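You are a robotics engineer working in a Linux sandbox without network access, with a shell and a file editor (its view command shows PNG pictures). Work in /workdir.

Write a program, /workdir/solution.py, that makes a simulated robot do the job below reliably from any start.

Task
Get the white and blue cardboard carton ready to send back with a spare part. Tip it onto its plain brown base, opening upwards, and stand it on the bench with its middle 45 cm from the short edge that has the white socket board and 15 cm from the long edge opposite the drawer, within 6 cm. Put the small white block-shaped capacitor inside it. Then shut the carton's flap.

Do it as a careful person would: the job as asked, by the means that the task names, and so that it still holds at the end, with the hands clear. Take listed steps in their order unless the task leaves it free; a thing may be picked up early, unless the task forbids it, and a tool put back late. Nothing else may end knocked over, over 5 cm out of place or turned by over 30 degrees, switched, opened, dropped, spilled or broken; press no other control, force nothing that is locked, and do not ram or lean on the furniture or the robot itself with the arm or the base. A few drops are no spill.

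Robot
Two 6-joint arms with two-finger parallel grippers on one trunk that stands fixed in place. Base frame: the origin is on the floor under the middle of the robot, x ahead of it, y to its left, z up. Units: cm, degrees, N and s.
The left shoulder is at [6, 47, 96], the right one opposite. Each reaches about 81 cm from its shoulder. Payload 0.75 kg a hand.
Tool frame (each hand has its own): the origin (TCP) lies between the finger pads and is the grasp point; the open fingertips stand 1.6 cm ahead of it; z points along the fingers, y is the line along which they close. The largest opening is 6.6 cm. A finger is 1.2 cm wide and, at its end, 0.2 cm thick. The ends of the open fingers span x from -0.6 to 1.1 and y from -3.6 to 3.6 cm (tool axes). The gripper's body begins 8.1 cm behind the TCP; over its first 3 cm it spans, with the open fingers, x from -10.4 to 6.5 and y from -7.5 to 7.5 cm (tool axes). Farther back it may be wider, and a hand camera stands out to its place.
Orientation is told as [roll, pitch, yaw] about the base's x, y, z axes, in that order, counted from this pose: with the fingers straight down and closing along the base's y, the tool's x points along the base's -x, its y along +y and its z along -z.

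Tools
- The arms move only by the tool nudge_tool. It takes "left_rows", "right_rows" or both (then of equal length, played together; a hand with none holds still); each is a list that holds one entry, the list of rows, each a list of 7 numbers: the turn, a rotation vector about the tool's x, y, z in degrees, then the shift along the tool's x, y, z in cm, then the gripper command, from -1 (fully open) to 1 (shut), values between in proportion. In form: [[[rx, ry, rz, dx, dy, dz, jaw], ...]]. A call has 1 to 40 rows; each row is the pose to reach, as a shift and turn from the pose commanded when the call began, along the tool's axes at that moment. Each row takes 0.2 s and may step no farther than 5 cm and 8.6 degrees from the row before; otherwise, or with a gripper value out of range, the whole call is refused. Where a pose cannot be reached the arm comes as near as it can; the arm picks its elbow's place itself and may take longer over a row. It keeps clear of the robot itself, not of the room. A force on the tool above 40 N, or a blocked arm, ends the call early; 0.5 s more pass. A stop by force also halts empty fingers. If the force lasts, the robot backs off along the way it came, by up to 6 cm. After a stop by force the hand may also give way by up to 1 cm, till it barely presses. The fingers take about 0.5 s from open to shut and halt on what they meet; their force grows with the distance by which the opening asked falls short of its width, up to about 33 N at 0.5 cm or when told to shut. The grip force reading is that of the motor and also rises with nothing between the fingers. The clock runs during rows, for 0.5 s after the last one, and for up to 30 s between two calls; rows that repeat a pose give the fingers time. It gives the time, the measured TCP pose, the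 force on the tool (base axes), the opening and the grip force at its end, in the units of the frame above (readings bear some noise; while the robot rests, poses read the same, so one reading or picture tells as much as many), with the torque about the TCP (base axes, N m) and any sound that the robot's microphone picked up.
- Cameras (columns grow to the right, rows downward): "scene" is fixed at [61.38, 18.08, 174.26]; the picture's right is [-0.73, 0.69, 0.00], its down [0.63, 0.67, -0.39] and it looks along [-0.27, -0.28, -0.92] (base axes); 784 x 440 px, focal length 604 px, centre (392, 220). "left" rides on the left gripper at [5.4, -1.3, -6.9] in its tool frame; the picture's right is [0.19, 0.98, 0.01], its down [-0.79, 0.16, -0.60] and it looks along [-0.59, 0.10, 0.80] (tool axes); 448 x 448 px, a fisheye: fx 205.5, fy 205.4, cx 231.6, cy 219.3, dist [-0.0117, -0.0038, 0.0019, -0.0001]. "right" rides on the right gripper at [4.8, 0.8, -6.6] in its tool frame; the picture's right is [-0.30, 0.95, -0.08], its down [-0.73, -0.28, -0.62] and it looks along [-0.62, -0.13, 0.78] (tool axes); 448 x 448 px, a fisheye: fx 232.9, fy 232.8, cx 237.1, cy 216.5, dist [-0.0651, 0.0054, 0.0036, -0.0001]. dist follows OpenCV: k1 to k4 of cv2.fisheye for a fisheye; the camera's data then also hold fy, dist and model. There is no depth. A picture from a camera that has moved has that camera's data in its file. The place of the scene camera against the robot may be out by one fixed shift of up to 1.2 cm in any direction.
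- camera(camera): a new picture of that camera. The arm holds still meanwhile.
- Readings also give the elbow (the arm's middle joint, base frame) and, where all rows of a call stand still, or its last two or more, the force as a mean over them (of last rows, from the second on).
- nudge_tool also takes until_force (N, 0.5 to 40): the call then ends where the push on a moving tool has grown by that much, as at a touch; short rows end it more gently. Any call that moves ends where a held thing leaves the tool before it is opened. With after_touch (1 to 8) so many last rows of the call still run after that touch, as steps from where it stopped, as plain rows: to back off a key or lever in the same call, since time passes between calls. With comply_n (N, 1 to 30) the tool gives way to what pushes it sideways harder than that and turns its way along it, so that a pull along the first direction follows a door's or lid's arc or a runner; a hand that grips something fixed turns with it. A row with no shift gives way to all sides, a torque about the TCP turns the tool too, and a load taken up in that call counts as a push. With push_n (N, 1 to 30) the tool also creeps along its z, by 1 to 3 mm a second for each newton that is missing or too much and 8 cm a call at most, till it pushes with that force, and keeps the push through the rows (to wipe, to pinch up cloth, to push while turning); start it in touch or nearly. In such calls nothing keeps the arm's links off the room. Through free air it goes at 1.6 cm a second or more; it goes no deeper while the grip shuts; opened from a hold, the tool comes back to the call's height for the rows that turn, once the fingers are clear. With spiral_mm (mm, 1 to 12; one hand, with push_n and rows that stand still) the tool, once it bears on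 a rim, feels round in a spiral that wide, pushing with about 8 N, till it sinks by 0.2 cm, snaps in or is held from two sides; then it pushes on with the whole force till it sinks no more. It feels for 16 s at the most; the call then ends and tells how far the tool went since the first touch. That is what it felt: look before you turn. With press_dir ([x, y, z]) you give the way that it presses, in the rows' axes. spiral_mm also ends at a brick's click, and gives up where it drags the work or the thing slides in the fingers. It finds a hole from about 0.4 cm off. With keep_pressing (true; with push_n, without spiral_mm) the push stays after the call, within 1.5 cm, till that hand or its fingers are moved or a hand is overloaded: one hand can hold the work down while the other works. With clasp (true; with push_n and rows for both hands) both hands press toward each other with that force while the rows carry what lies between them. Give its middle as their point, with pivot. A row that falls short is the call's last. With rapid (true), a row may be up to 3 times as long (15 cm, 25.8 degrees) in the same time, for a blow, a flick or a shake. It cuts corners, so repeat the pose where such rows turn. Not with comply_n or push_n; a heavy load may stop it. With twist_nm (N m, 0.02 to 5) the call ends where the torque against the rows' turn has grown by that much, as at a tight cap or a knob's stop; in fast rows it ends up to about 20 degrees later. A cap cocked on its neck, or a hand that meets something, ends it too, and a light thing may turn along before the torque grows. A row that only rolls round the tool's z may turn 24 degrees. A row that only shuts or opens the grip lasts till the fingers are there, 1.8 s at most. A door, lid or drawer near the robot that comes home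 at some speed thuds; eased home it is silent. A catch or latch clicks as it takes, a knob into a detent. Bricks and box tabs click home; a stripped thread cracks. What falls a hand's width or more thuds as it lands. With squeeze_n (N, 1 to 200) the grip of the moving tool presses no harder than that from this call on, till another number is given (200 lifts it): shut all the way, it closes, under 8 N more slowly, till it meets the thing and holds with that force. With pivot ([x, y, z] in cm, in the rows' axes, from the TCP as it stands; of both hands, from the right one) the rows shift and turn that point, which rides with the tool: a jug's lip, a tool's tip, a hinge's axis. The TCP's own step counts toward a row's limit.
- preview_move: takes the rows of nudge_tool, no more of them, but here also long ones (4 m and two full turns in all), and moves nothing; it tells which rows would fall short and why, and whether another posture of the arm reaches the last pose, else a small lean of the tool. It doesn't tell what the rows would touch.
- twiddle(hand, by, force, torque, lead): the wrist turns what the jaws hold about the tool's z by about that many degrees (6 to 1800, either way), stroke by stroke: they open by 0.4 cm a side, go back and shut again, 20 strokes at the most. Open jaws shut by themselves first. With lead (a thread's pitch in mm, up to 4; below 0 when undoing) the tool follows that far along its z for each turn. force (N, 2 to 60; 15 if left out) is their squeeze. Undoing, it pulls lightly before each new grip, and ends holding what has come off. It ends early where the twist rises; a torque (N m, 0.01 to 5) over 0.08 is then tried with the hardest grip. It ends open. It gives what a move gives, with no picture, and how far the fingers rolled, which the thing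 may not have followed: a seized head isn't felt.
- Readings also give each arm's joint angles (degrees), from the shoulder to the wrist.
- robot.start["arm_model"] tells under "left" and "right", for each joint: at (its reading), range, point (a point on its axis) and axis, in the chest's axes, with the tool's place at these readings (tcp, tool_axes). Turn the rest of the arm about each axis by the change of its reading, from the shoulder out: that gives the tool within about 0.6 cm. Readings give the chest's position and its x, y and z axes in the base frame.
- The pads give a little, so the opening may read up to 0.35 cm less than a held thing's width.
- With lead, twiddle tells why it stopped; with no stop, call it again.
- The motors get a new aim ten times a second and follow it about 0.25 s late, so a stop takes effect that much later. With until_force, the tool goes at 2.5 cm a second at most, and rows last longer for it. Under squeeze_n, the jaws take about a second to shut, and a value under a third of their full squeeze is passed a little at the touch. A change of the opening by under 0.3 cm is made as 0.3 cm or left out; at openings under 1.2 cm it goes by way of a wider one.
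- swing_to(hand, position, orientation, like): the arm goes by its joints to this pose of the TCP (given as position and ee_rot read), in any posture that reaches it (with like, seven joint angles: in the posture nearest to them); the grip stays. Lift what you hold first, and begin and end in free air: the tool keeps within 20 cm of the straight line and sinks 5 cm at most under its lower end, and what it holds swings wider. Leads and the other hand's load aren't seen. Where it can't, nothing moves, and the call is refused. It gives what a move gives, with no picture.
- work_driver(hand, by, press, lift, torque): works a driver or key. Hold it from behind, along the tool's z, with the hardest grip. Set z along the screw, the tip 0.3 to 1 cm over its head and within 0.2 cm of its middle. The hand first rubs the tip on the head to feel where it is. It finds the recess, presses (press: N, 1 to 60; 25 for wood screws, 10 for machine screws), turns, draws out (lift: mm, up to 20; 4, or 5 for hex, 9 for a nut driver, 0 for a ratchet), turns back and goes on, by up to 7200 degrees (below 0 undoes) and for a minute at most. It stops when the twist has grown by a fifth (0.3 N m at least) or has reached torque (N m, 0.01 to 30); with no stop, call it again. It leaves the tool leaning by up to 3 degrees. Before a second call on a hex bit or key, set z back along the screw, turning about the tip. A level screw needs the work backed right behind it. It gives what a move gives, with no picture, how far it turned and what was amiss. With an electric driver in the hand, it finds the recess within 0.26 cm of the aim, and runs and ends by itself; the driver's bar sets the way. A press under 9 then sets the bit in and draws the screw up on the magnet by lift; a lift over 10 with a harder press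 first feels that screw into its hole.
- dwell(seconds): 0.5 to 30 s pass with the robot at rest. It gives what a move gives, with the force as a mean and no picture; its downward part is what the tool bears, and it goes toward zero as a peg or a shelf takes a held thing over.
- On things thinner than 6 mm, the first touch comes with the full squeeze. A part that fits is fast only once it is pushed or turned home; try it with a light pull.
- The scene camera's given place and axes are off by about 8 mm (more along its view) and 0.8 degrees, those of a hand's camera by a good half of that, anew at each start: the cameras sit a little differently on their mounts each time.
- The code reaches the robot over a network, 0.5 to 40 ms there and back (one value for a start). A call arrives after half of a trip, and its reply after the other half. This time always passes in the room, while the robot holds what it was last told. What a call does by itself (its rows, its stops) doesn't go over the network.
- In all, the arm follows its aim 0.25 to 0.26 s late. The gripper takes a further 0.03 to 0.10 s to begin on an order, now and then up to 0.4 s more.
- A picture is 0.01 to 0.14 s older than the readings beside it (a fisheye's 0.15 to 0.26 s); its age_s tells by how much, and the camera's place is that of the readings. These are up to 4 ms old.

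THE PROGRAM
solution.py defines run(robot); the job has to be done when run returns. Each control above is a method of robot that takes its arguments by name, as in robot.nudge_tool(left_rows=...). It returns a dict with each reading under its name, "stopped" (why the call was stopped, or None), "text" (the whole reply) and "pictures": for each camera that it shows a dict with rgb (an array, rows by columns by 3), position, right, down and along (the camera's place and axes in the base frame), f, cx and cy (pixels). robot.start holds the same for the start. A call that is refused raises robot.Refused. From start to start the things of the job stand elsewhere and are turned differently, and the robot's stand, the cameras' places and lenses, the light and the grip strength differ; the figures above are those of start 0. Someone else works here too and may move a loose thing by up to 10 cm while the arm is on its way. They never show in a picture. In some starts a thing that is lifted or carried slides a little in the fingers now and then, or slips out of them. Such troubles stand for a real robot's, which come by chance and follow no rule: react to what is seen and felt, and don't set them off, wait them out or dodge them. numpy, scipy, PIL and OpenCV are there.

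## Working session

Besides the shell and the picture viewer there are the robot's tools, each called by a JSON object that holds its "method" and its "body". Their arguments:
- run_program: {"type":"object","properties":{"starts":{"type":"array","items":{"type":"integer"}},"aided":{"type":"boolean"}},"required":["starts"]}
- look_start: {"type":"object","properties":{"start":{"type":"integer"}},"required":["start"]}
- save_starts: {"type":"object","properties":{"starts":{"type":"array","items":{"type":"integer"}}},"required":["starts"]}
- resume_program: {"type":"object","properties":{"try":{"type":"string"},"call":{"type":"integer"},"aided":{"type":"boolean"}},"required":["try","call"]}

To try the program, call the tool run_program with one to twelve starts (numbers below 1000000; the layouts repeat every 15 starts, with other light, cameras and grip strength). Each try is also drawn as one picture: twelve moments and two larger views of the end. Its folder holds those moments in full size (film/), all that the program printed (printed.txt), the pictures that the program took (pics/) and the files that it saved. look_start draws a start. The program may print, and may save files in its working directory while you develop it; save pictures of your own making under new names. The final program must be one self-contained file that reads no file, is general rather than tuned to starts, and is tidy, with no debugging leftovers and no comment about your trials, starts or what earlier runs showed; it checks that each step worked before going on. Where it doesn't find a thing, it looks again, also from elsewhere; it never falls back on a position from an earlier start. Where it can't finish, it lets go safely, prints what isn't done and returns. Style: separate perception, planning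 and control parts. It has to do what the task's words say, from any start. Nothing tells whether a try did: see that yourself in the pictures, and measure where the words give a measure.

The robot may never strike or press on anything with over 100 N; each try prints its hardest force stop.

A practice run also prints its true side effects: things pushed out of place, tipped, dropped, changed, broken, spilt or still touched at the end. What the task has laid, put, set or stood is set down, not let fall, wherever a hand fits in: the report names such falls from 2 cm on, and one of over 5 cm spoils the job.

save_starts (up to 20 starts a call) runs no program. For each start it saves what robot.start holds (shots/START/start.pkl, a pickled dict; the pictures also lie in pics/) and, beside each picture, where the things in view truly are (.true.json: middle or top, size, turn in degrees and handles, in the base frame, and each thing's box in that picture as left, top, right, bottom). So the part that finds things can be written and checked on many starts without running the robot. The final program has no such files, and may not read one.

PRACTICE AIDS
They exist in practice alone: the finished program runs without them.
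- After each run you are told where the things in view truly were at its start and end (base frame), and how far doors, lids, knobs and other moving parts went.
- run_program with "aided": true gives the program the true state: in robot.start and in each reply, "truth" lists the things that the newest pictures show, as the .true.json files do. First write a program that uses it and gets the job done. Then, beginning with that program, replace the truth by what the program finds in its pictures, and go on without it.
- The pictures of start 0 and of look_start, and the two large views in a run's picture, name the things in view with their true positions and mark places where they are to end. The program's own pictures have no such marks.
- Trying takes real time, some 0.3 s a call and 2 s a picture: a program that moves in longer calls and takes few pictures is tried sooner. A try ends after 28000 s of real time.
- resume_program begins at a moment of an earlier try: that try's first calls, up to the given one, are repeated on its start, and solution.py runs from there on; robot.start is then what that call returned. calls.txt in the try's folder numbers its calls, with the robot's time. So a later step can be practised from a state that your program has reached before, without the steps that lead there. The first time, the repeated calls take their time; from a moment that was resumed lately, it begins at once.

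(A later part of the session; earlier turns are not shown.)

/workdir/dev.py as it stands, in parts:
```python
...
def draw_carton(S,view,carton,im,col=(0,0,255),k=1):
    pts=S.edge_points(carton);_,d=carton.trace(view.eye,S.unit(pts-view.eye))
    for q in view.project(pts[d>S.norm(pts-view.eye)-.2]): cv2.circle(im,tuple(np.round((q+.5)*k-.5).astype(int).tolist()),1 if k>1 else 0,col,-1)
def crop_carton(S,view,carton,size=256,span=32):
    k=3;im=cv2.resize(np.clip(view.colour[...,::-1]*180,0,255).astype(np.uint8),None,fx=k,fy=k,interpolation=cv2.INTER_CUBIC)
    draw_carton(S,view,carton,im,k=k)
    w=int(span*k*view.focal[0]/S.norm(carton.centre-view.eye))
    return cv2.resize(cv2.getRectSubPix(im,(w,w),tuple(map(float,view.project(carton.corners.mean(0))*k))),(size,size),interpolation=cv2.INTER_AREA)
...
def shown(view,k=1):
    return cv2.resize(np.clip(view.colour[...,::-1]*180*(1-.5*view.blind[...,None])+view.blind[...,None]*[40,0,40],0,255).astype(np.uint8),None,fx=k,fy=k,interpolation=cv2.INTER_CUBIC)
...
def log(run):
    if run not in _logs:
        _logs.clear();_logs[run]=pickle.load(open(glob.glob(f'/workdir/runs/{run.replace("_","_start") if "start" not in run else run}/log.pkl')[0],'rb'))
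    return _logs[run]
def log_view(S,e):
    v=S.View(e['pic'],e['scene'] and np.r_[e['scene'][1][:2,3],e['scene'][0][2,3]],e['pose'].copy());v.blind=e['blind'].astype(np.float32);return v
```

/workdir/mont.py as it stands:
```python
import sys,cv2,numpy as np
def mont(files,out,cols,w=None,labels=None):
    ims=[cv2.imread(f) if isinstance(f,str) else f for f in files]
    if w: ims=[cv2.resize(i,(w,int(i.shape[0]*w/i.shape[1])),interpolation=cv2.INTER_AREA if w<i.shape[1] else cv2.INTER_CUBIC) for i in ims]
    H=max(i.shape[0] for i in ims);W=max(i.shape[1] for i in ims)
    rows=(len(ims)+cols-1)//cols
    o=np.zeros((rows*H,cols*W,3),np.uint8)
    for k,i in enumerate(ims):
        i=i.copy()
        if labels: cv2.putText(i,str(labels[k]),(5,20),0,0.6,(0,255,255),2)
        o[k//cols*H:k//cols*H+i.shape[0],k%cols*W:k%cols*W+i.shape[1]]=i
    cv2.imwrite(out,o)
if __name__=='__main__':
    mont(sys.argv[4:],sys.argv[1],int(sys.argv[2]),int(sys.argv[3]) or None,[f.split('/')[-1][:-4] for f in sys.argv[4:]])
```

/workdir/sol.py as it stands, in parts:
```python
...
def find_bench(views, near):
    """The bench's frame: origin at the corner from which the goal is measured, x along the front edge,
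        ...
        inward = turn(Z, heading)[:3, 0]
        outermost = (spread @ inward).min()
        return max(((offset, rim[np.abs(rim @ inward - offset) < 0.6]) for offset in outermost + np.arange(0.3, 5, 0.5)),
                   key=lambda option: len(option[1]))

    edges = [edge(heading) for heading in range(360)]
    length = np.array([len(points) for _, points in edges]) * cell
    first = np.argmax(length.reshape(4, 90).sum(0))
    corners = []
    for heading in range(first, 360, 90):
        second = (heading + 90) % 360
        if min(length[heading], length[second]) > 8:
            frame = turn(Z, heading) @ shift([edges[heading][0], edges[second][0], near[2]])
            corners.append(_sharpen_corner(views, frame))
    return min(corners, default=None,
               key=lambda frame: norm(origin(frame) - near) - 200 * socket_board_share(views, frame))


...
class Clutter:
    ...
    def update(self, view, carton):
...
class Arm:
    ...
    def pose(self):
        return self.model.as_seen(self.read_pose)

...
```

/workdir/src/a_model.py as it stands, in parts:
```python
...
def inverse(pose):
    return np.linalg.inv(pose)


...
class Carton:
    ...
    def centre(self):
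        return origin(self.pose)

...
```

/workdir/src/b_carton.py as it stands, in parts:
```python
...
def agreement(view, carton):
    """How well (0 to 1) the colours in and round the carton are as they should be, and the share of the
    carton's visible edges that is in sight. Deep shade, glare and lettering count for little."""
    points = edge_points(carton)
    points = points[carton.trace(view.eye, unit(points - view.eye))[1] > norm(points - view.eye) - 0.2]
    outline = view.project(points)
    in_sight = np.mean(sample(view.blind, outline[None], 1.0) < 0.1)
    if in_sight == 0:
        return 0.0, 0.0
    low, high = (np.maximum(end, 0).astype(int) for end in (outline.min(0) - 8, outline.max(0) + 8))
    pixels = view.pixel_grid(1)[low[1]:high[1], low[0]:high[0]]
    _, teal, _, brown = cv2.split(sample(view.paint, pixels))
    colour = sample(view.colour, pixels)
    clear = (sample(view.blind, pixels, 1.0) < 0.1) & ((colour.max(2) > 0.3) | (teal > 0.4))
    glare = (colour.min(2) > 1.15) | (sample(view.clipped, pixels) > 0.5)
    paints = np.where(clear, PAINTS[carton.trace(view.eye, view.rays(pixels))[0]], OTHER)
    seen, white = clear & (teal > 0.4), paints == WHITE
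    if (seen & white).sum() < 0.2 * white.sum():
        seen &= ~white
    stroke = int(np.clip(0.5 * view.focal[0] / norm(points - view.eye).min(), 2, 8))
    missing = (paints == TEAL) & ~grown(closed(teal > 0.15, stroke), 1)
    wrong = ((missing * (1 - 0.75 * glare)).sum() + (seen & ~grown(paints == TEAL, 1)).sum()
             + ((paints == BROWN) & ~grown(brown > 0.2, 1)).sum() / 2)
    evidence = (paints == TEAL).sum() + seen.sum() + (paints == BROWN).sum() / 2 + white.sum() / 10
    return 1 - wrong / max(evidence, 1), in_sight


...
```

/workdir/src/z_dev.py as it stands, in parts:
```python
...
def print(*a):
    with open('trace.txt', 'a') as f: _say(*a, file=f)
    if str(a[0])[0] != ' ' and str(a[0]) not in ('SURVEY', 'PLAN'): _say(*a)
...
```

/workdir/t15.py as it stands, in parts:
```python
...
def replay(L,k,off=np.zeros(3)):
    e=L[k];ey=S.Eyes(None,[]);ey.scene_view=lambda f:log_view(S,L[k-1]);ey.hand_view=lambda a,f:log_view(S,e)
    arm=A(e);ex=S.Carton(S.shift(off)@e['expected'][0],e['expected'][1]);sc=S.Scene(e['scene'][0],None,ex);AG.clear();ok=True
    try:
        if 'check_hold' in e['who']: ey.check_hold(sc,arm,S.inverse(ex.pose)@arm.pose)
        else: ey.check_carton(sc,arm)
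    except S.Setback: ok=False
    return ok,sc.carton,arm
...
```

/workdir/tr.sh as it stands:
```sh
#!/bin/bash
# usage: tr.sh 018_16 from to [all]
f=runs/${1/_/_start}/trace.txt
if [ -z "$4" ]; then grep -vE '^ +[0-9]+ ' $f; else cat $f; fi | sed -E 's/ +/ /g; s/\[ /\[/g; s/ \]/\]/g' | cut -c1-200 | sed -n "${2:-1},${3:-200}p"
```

View /workdir/v/a.png

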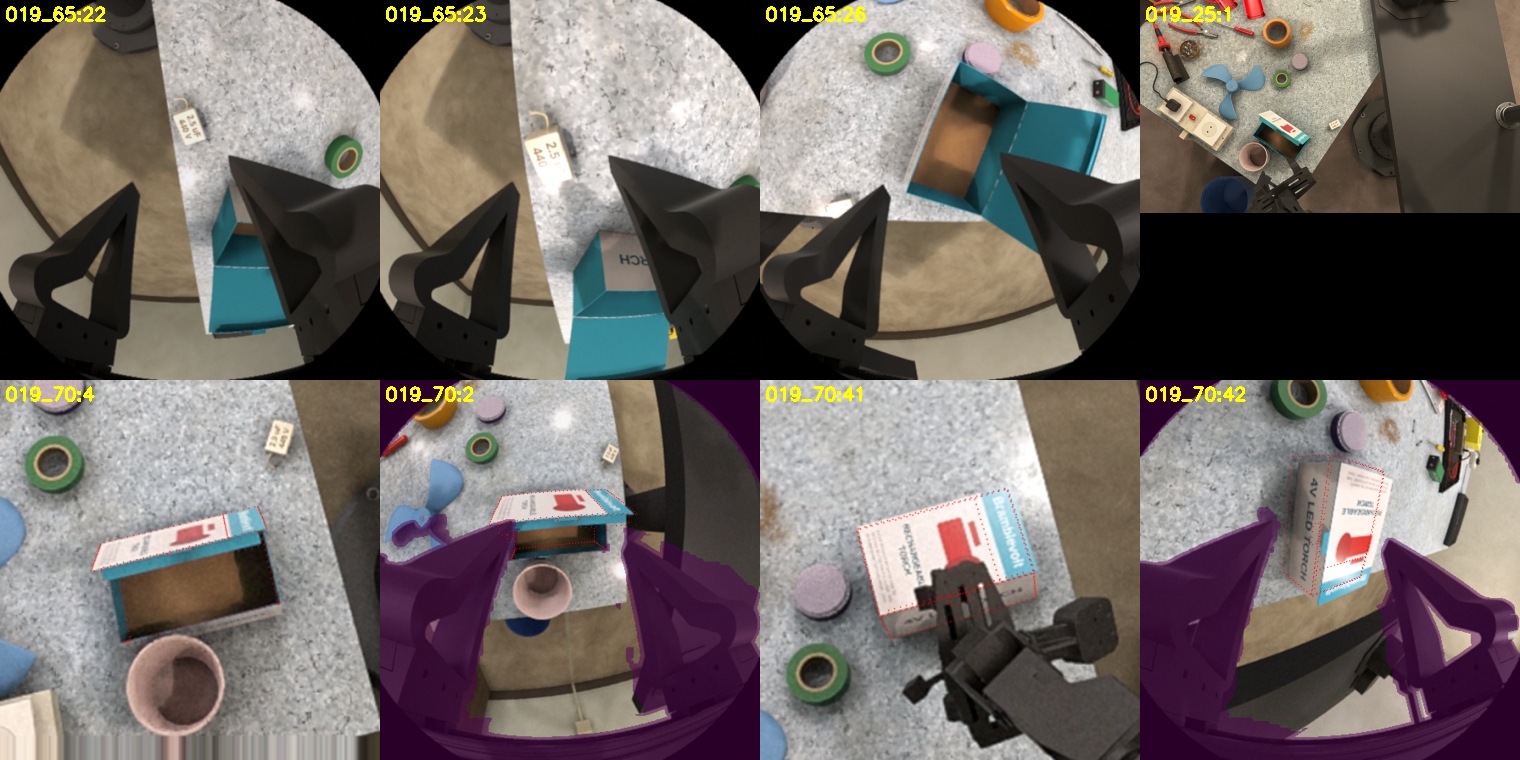

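```bash
cd /workdir && python - <<'E'
from t15 import *
from mont import mont
import inspect
src=inspect.getsource(S.find_bench).replace("    corners = []\n","    corners = []\n    globals().update(DBG=dict(locals()))\n")
exec(src,S.__dict__)
L=log('019_25');ims=[]
for k in (2,9):
    ok,c,arm=replay(L,k);v=[log_view(S,L[k-1]),log_view(S,L[k])];v[1].pose=arm.pose@arm.model.camera_mount
    print(S.find_bench(v,np.r_[c.centre[:2],L[k]['scene'][0][2,3]]) is None);d=S.DBG
    print(d['first'],d['length'][d['first']::90],np.argsort(-d['length'])[:12],np.sort(-d['length'])[:12])
    ims.append(np.dstack([d['bare']*255,d['top']*160,d['in_sight']*120]).astype(np.uint8))
L=log('019_16')
for k in (9,10):
    v=log_view(S,L[k]);f=L[10]['fit'];c=S.Carton(*f[:2])
    if k==10: v.pose=f[2]@S.inverse(L[k]['tool'])@v.pose;im=shown(v,2);draw_carton(S,v,c,im,k=2);ims.append(im)
    else: ims.append(crop_carton(S,v,c,448,40))
mont(ims,'v/a.png',4,380)
E
./tr.sh 019_16 1 40 a | sed -n 14,27p
```

```text
True
45 [ 0.   0.  22.5  2.5] [225 227 226 228 229 232 231 233 230 224 236 235] [-22.5 -19.5 -18.5 -18.5 -18.5 -18.5 -17.  -16.5 -16.  -15.5 -15.5 -15. ]
False
51 [ 2.   0.  17.  44.5] [321 320 322 319 323 359   1   0 357 358 225 356] [-44.5 -41.  -39.5 -28.5 -28.5 -25.  -24.5 -24.5 -23.5 -22.5 -22.  -21.5]
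 cap 4 1.39 True [40. 57.4 77.7] [0. 0. 1.] err [0.7 -0. -0.3] yaw 2 tilt 0
SURVEY 4 [49.7 66. 82.1] tilt 89.5 flap 92.1 | true low 76.5 tilt 90.1 flap 83.5 err [-0.3 -0.7 0.3][0.4 3.2 0.6] bench 76.8 miss 16.5 cup [13. 18.6] filled False
PLAN carry the carton left 0.9 z [0. -0.5 -0.9]
 14 approach_carton.grip l 3 t 31.2 [19. 47.1 119.] F [6. -3. 10.] w 4.0 
 15 go.swing l 22 t 36.3 [52.7 47.1 86.1] F [-16. 7. 8.] w 4.0 
 refit 6 [100. 95. 99. 83.] [49.6 66. 82.] tilt 89.5 flap 84.3 | true low 76.5 tilt 90.1 flap 83.5 err [0.1 -1.2 0.2][0.3 3.2 0.5] mis [4.5 -2.5 -4.5] [0.8 1.6 1.3]
 18 approach_carton.glide l 10 t 39.3 [50.2 56. 85.5] F [17. -5. -11.] w 4.0 
 refit 8 [100. 81. 98. 58.] [49.6 66. 82.] tilt 89.5 flap 82.6 | true low 76.5 tilt 90.1 flap 83.5 err [0.4 -1.5 -0.1][0.3 3.2 0.5] mis [4.3 -2.6 -5.3] [1. 1.7 1.4]
 21 settle.glide l 3 t 40.9 [50.1 56.4 85.5] F [5. -2. -1.] w 4.0 
 22 stand_carton.glide l 9 t 43.2 [47.7 61.3 85.5] F [16. -3. -11.] w 4.0 
 refit 10 [99. 63. 98. 46.] [49.2 67.5 82.2] tilt 86.6 flap 76.6 | true low 76.5 tilt 90.0 flap 85.0 err [-1.9 -3.2 0.4][0.5 2.6 0.7] mis [1.8 -4.2 -4.5] [1.4 1.4 1.8]
Setback: the carton is not where it was seen.
 25 go.glide l 9 t 46.0 [48.3 57.4 89.7] F [-2. 2. -8.] w 4.0 
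 26 go.swing l 21 t 51.0 [18.9 47.2 118.9] F [6. 2. 8.] w 4.0 
```

View /workdir/v/a.png

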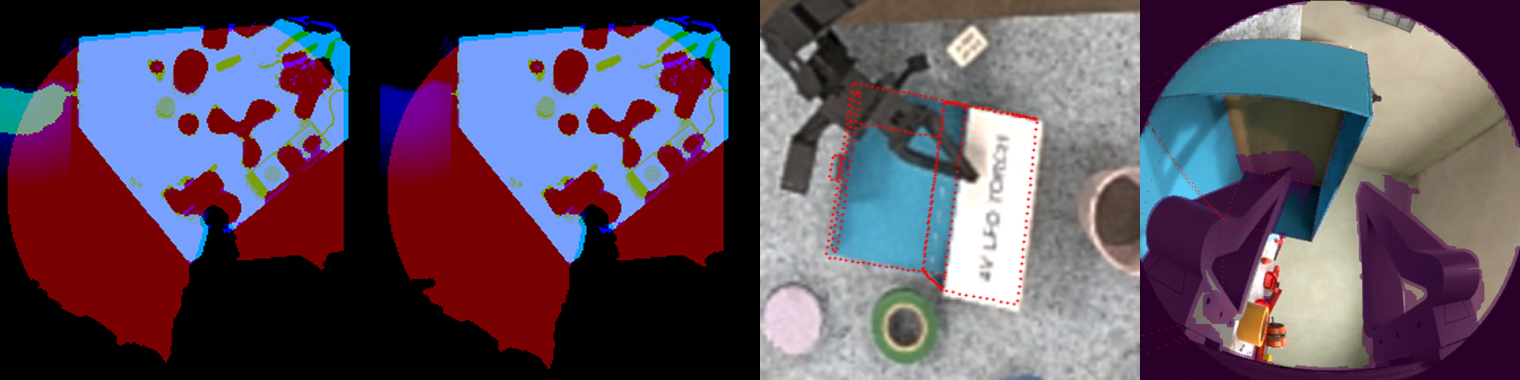

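```bash
cd /workdir && wc -l src/* && cat src/a_model.py
```

```text
   291 src/a_model.py
   397 src/b_carton.py
   183 src/c_bench.py
   118 src/d_capacitor.py
   414 src/e_plan.py
   132 src/f_control.py
   414 src/g_job.py
    71 src/z_dev.py
    11 src/z_extra.txt
  2031 total
"""Stand the carton on its place on the bench, put the capacitor in and shut the flap.

Lengths are in cm and angles in degrees. Poses are 4x4 matrices; most helpers take stacks of them.
All places are told as the scene camera sees them, and each arm learns from its own camera how its
readings differ from that.
"""
from collections import namedtuple
from dataclasses import dataclass, replace
from itertools import product

import cv2
import numpy as np
from scipy import ndimage
from scipy.spatial.transform import Rotation


# ======================================================================================
# Geometry
# ======================================================================================

X, Y, Z = np.eye(3)


def norm(vectors):
    return np.sqrt(np.einsum("...i,...i->...", vectors, vectors))


def unit(vectors):
    return vectors / (norm(vectors)[..., None] + 1e-12)


def ramp(value, zero, one):
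    return np.clip((value - zero) / (one - zero), 0.0, 1.0)


def shift(offset):
    offset = np.asarray(offset, float)
    pose = np.tile(np.eye(4), offset.shape[:-1] + (1, 1))
    pose[..., :3, 3] = offset
    return pose


def turn(axis, angle=1.0):
    """The turn about an axis through the origin; without an angle, `axis` is a rotation vector."""
    vector = np.asarray(angle, float)[..., None] * axis
    pose = shift(np.zeros(vector.shape))
    matrices = Rotation.from_rotvec(vector.reshape(-1, 3), degrees=True).as_matrix()
    pose[..., :3, :3] = matrices.reshape(vector.shape[:-1] + (3, 3))
    return pose


def inverse(pose):
    return np.linalg.inv(pose)


def origin(pose):
    return pose[..., :3, 3]


def apply(pose, points):
    """Points (n, 3) of a pose's own frame, told in the outer frame."""
    return points @ np.swapaxes(pose[..., :3, :3], -1, -2) + pose[..., None, :3, 3]


def nudged(pose, rotation_vector, offset):
    """The pose turned about its own origin and shifted, both in the outer frame's axes."""
    return shift(origin(pose) + offset) @ turn(rotation_vector) @ shift(-origin(pose)) @ pose


def difference(start, end):
    """The rotation vector and the offset with which `nudged` takes start to end."""
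    matrices = end[..., :3, :3] @ np.swapaxes(start[..., :3, :3], -1, -2)
    vectors = Rotation.from_matrix(matrices.reshape(-1, 3, 3)).as_rotvec(degrees=True)
    return vectors.reshape(matrices.shape[:-1]), origin(end) - origin(start)


def blend(start, end, fraction):
    rotation_vector, offset = difference(start, end)
    return nudged(start, rotation_vector * fraction, offset * fraction)


def backed(pose, distance):
    """The tool pose drawn back along its fingers."""
    return pose @ shift(np.multiply.outer(distance, -Z))


def raised(pose, height):
    return shift(np.multiply.outer(height, Z)) @ pose


def angle_between(first, second):
    return np.degrees(np.arccos(np.clip(np.sum(first * second, -1), -1.0, 1.0)))


def combinations(*choices):
    """One array per argument, together running through all combinations."""
    return np.array(list(product(*choices)), float).T


def box_distance(points, low, high):
    """Distance of points from an axis-aligned box, negative inside."""
    beyond = np.maximum(low - points, points - high)
    return norm(np.maximum(beyond, 0.0)) + np.minimum(beyond.max(-1), 0.0)


def meets_balls(rays, centres, radii):
    """Whether rays from the origin meet any of the balls."""
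    return (rays @ centres.T > np.sqrt(norm(centres) ** 2 - radii ** 2)).any(-1)


def box_corners(half):
    return np.array(list(product((-1, 1), repeat=3))) * half


# ======================================================================================
# What the things and the robot are like
# ======================================================================================

GOAL = np.array([45.0, 15.0, 0.0])      # from the socket board's edge, from the front edge
USUAL_BENCH_HEIGHT = 76.0               # only seeds the search in the first picture

CARTON_HALF = np.array([5.0, 8.0, 3.45])
HINGE = np.array([-5.0, 0.0, 3.5])
FLAP_LENGTH = 10.0
CAPACITOR_HALF = np.array([1.82, 1.18, 0.9])

OTHER, TEAL, WHITE, BROWN = range(4)

# A flat piece of card. In the carton's frame x runs from the hinge to the front wall and z from
# the base to the opening; pieces on the flap are told from the hinge, as they lie when it is shut.
Panel = namedtuple("Panel", "on_flap low high paint_below paint_above")
PANELS = [Panel(on_flap, np.array(low), np.array(high), below, above) for on_flap, low, high, below, above in (
    (False, (-4.9, -7.9, -3.35), (4.9, 7.9, -3.35), BROWN, BROWN),    # base
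    (False, (4.9, -7.9, -3.35), (4.9, 7.9, 3.45), TEAL, WHITE),       # front wall
    (False, (-4.9, -7.9, -3.35), (-4.9, 7.9, 3.45), TEAL, TEAL),      # hinge wall
    (False, (-4.9, -7.9, -3.35), (4.9, -7.9, 3.45), TEAL, TEAL),      # end wall
    (False, (-4.9, 7.9, -3.35), (4.9, 7.9, 3.45), TEAL, TEAL),        # end wall
    (True, (0.0, -8.0, 0.0), (10.0, 4.4, 0.0), TEAL, WHITE),          # flap, printed part
    (True, (0.0, 4.4, 0.0), (10.0, 8.0, 0.0), TEAL, TEAL),            # flap, coloured band
    (True, (9.6, -7.2, -1.5), (9.6, 7.2, 0.0), TEAL, TEAL),           # tuck lip
    (True, (10.0, -1.1, 0.0), (10.9, 1.1, 0.0), TEAL, TEAL),          # pull tab
    (True, (1.9, -0.7, 0.01), (8.3, 1.7, 0.01), TEAL, BROWN),         # red emblem, roughly
)]
PAINTS = np.array([paint for panel in PANELS for paint in panel[3:]] + [OTHER])


@dataclass(frozen=True)
class Carton:
    pose: np.ndarray
    flap: float

    @property
    def centre(self):
        return origin(self.pose)

    @property
    def flap_pose(self):
        return self.pose @ shift(HINGE) @ turn(-Y, self.flap)

    @property
    def tilt(self):
        return angle_between(self.pose[..., :3, 2], Z)

    @property
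    def corners(self):
        tips = np.array([[FLAP_LENGTH, -CARTON_HALF[1], 0.0], [FLAP_LENGTH, CARTON_HALF[1], 0.0]])
        return np.concatenate([apply(self.pose, box_corners(CARTON_HALF)), apply(self.flap_pose, tips)], -2)

    def distance(self, points, body=True, flap=True):
        """Distance of points from the nearest card of the chosen parts."""
        nearest = np.inf
        for on_flap, wanted in ((False, body), (True, flap)):
            if wanted:
                local = apply(inverse(self.flap_pose if on_flap else self.pose), points)
                for panel in PANELS:
                    if panel.on_flap == on_flap:
                        nearest = np.minimum(nearest, norm(local - np.clip(local, panel.low, panel.high)))
        return nearest

    def trace(self, eye, rays):
        """The face (an index into PAINTS, -1 for none) that each ray meets first, and how far off."""
        face = np.full(rays.shape[:-1], -1)
        depth = np.full(rays.shape[:-1], np.inf)
        seen_from = [((eye - origin(pose)) @ pose[:3, :3], rays @ pose[:3, :3])
                     for pose in (self.pose, self.flap_pose)]
        for index, panel in enumerate(PANELS):
            start, way = seen_from[panel.on_flap]
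            normal = int(np.argmin(panel.high - panel.low))
            reach = (panel.low[normal] - start[normal]) / (way[..., normal] + 1e-12)
            hit = (reach > 0) & (reach < depth)
            for axis in {0, 1, 2} - {normal}:
                at = start[axis] + reach * way[..., axis]
                hit &= (at >= panel.low[axis]) & (at <= panel.high[axis])
            face[hit] = 2 * index + (start[normal] > panel.low[normal])
            depth[hit] = reach[hit]
        return face, depth


POINTING_DOWN = turn(Y, 180.0)
FULL_OPENING = 6.6
FINGERTIP = np.array([0.35, 0.0, 1.6])
# Balls that fill one finger: z, the x of each ball, the distance from the pad's plane, radius.
FINGER_BALLS = ((1.35, (0.0, 0.7), 0.15, 0.3), (0.6, (-0.2, 0.85), 0.42, 0.42), (-0.3, (-0.5, 1.0), 0.68, 0.55),
                (-1.4, (-0.75, 1.15), 1.0, 0.75), (-2.7, (-1.05, 1.25), 1.4, 1.0), (-4.1, (-1.35, 1.7), 1.68, 1.2),
                (-5.5, (-1.55, 1.95), 1.75, 1.2), (-7.0, (-1.1, 1.1), 1.75, 1.2))
# Balls (x, y, z, radius) that fill the fingers' rail, the motor, the side bracket and the wrist.
BODY_BALLS = [(x, y, -8.9, 1.4) for x in (-1.0, 1.0) for y in np.linspace(-6.4, 6.4, 7)] + [
    (-1.2, 0.0, -12.5, 3.5), (-0.8, 0.0, -16.0, 3.6), (-6.0, 0.0, -12.7, 1.8), (-9.5, 0.0, -12.0, 3.1),
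    (0.0, 0.0, -20.0, 4.2)]
BRACKET_FOOT = np.array([1.0, 0.0, -9.5])
TRUNK_PLATE = (np.array([-19.0, -61.0, 79.0]), np.array([19.0, 61.0, 83.5]))


class ArmModel:
    """Kinematics and shape of one arm. Postures are six joint angles, signed as for the right arm."""

    LOW = np.array([-170.0, -100.0, 11.3, -175.0, 0.0, -175.0])
    HIGH = np.array([170.0, 70.0, 172.0, 175.0, 126.0, 175.0])
    UPPER_ARM = np.array([6.0, 0.0, 30.0])
    FOREARM = 30.0
    HAND = 19.97
    REACH = 57.7        # of the wrist; with a straighter elbow the joints' friction alone trips the force stop
    PARKED = np.array([0.0, -42.0, 100.0, 0.0, 112.0, 0.0])

    def __init__(self, side, shoulder, camera_mount):
        self.side = side
        self.shoulder = shoulder
        self.camera_mount = camera_mount
        self.misreading = (np.zeros(3), np.zeros(3))    # the nudge from the tool's read pose to its seen pose

    def as_seen(self, read_pose):
        return nudged(read_pose, *self.misreading)

    def as_read(self, seen_pose):
        return nudged(seen_pose, -self.misreading[0], -self.misreading[1])

    def posture(self, readings):
        angles = np.delete(np.array(readings[self.side + "_joint angles"], float), 2)
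        return angles * ((-1, 1, 1, -1, 1, -1) if self.side == "left" else 1)

    def links(self, posture):
        """Poses of the elbow and of the tool."""
        joint = np.moveaxis(posture, -1, 0)
        elbow = shift(self.shoulder) @ turn(Z, joint[0]) @ turn(Y, joint[1]) @ shift(self.UPPER_ARM)
        wrist = elbow @ turn(Y, joint[2]) @ shift(self.FOREARM * Z) @ turn(Z, joint[3]) @ turn(Y, joint[4])
        return elbow, wrist @ turn(Z, joint[5]) @ shift(self.HAND * Z)

    def tool_pose(self, posture):
        return self.links(posture)[1]

    def solve(self, tool):
        """The posture for a tool pose, and the reach that is left over (below 0: out of reach)."""
        wrist = origin(backed(tool, self.HAND)) - self.shoulder
        span, upper, fore = norm(wrist), norm(self.UPPER_ARM), self.FOREARM
        bend = np.arccos(np.clip((span ** 2 - upper ** 2 - fore ** 2) / (2 * upper * fore), -1, 1))
        lean = (np.arctan2(norm(wrist[..., :2]), wrist[..., 2])
                - np.arctan2(fore * np.sin(bend), upper + fore * np.cos(bend)))
        heading = np.arctan2(wrist[..., 1], wrist[..., 0])
        crank = np.arctan2(self.UPPER_ARM[0], self.UPPER_ARM[2])
        rest = turn(Y, -np.degrees(lean + bend)) @ turn(Z, -np.degrees(heading)) @ tool
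        angles = (heading, lean - crank, bend + crank, np.arctan2(rest[..., 1, 2], rest[..., 0, 2]),
                  np.arccos(np.clip(rest[..., 2, 2], -1, 1)), np.arctan2(rest[..., 2, 1], -rest[..., 2, 0]))
        return np.degrees(np.stack(angles, -1)), self.REACH - span

    def within_reach(self, tool):
        """The tool pose, leant about the fingertips as far as it takes to bring the wrist within reach."""
        for _ in range(12):
            lack = -self.solve(tool)[1]
            if lack < 0.05:
                break
            tip = apply(tool, FINGERTIP[None])[0]
            axis = unit(np.cross(tool[:3, 2], tip - self.shoulder))
            tool = shift(tip) @ turn(axis, min(2.7 * lack, 8.0)) @ shift(-tip) @ tool
        return tool

    def hand_balls(self, opening):
        """Centres (tool frame) and radii of balls that fill the hand, from the fingertips back."""
        balls = [(x, sign * (opening / 2 + out), z, radius)
                 for z, xs, out, radius in FINGER_BALLS for x in xs for sign in (-1, 1)]
        camera = origin(backed(self.camera_mount, 1.2))
        bracket = [(*(camera + part * (BRACKET_FOOT - camera)), 1.3) for part in (0.66, 0.33)]
        balls = np.array(balls + BODY_BALLS + bracket + [(*camera, 1.5)])
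        return balls[:, :3], balls[:, 3]

    def arm_balls(self, posture):
        """Centres and radii of balls that fill the upper arm and the forearm."""
        elbow, tool = self.links(posture)
        elbow, wrist = origin(elbow), origin(backed(tool, self.HAND))
        centres = [start + (end - start) * fraction for start, end in ((self.shoulder, elbow), (elbow, wrist))
                   for fraction in np.linspace(0.2, 1.0, 6)]
        return np.stack(centres, -2), np.full(len(centres), 4.2)
```

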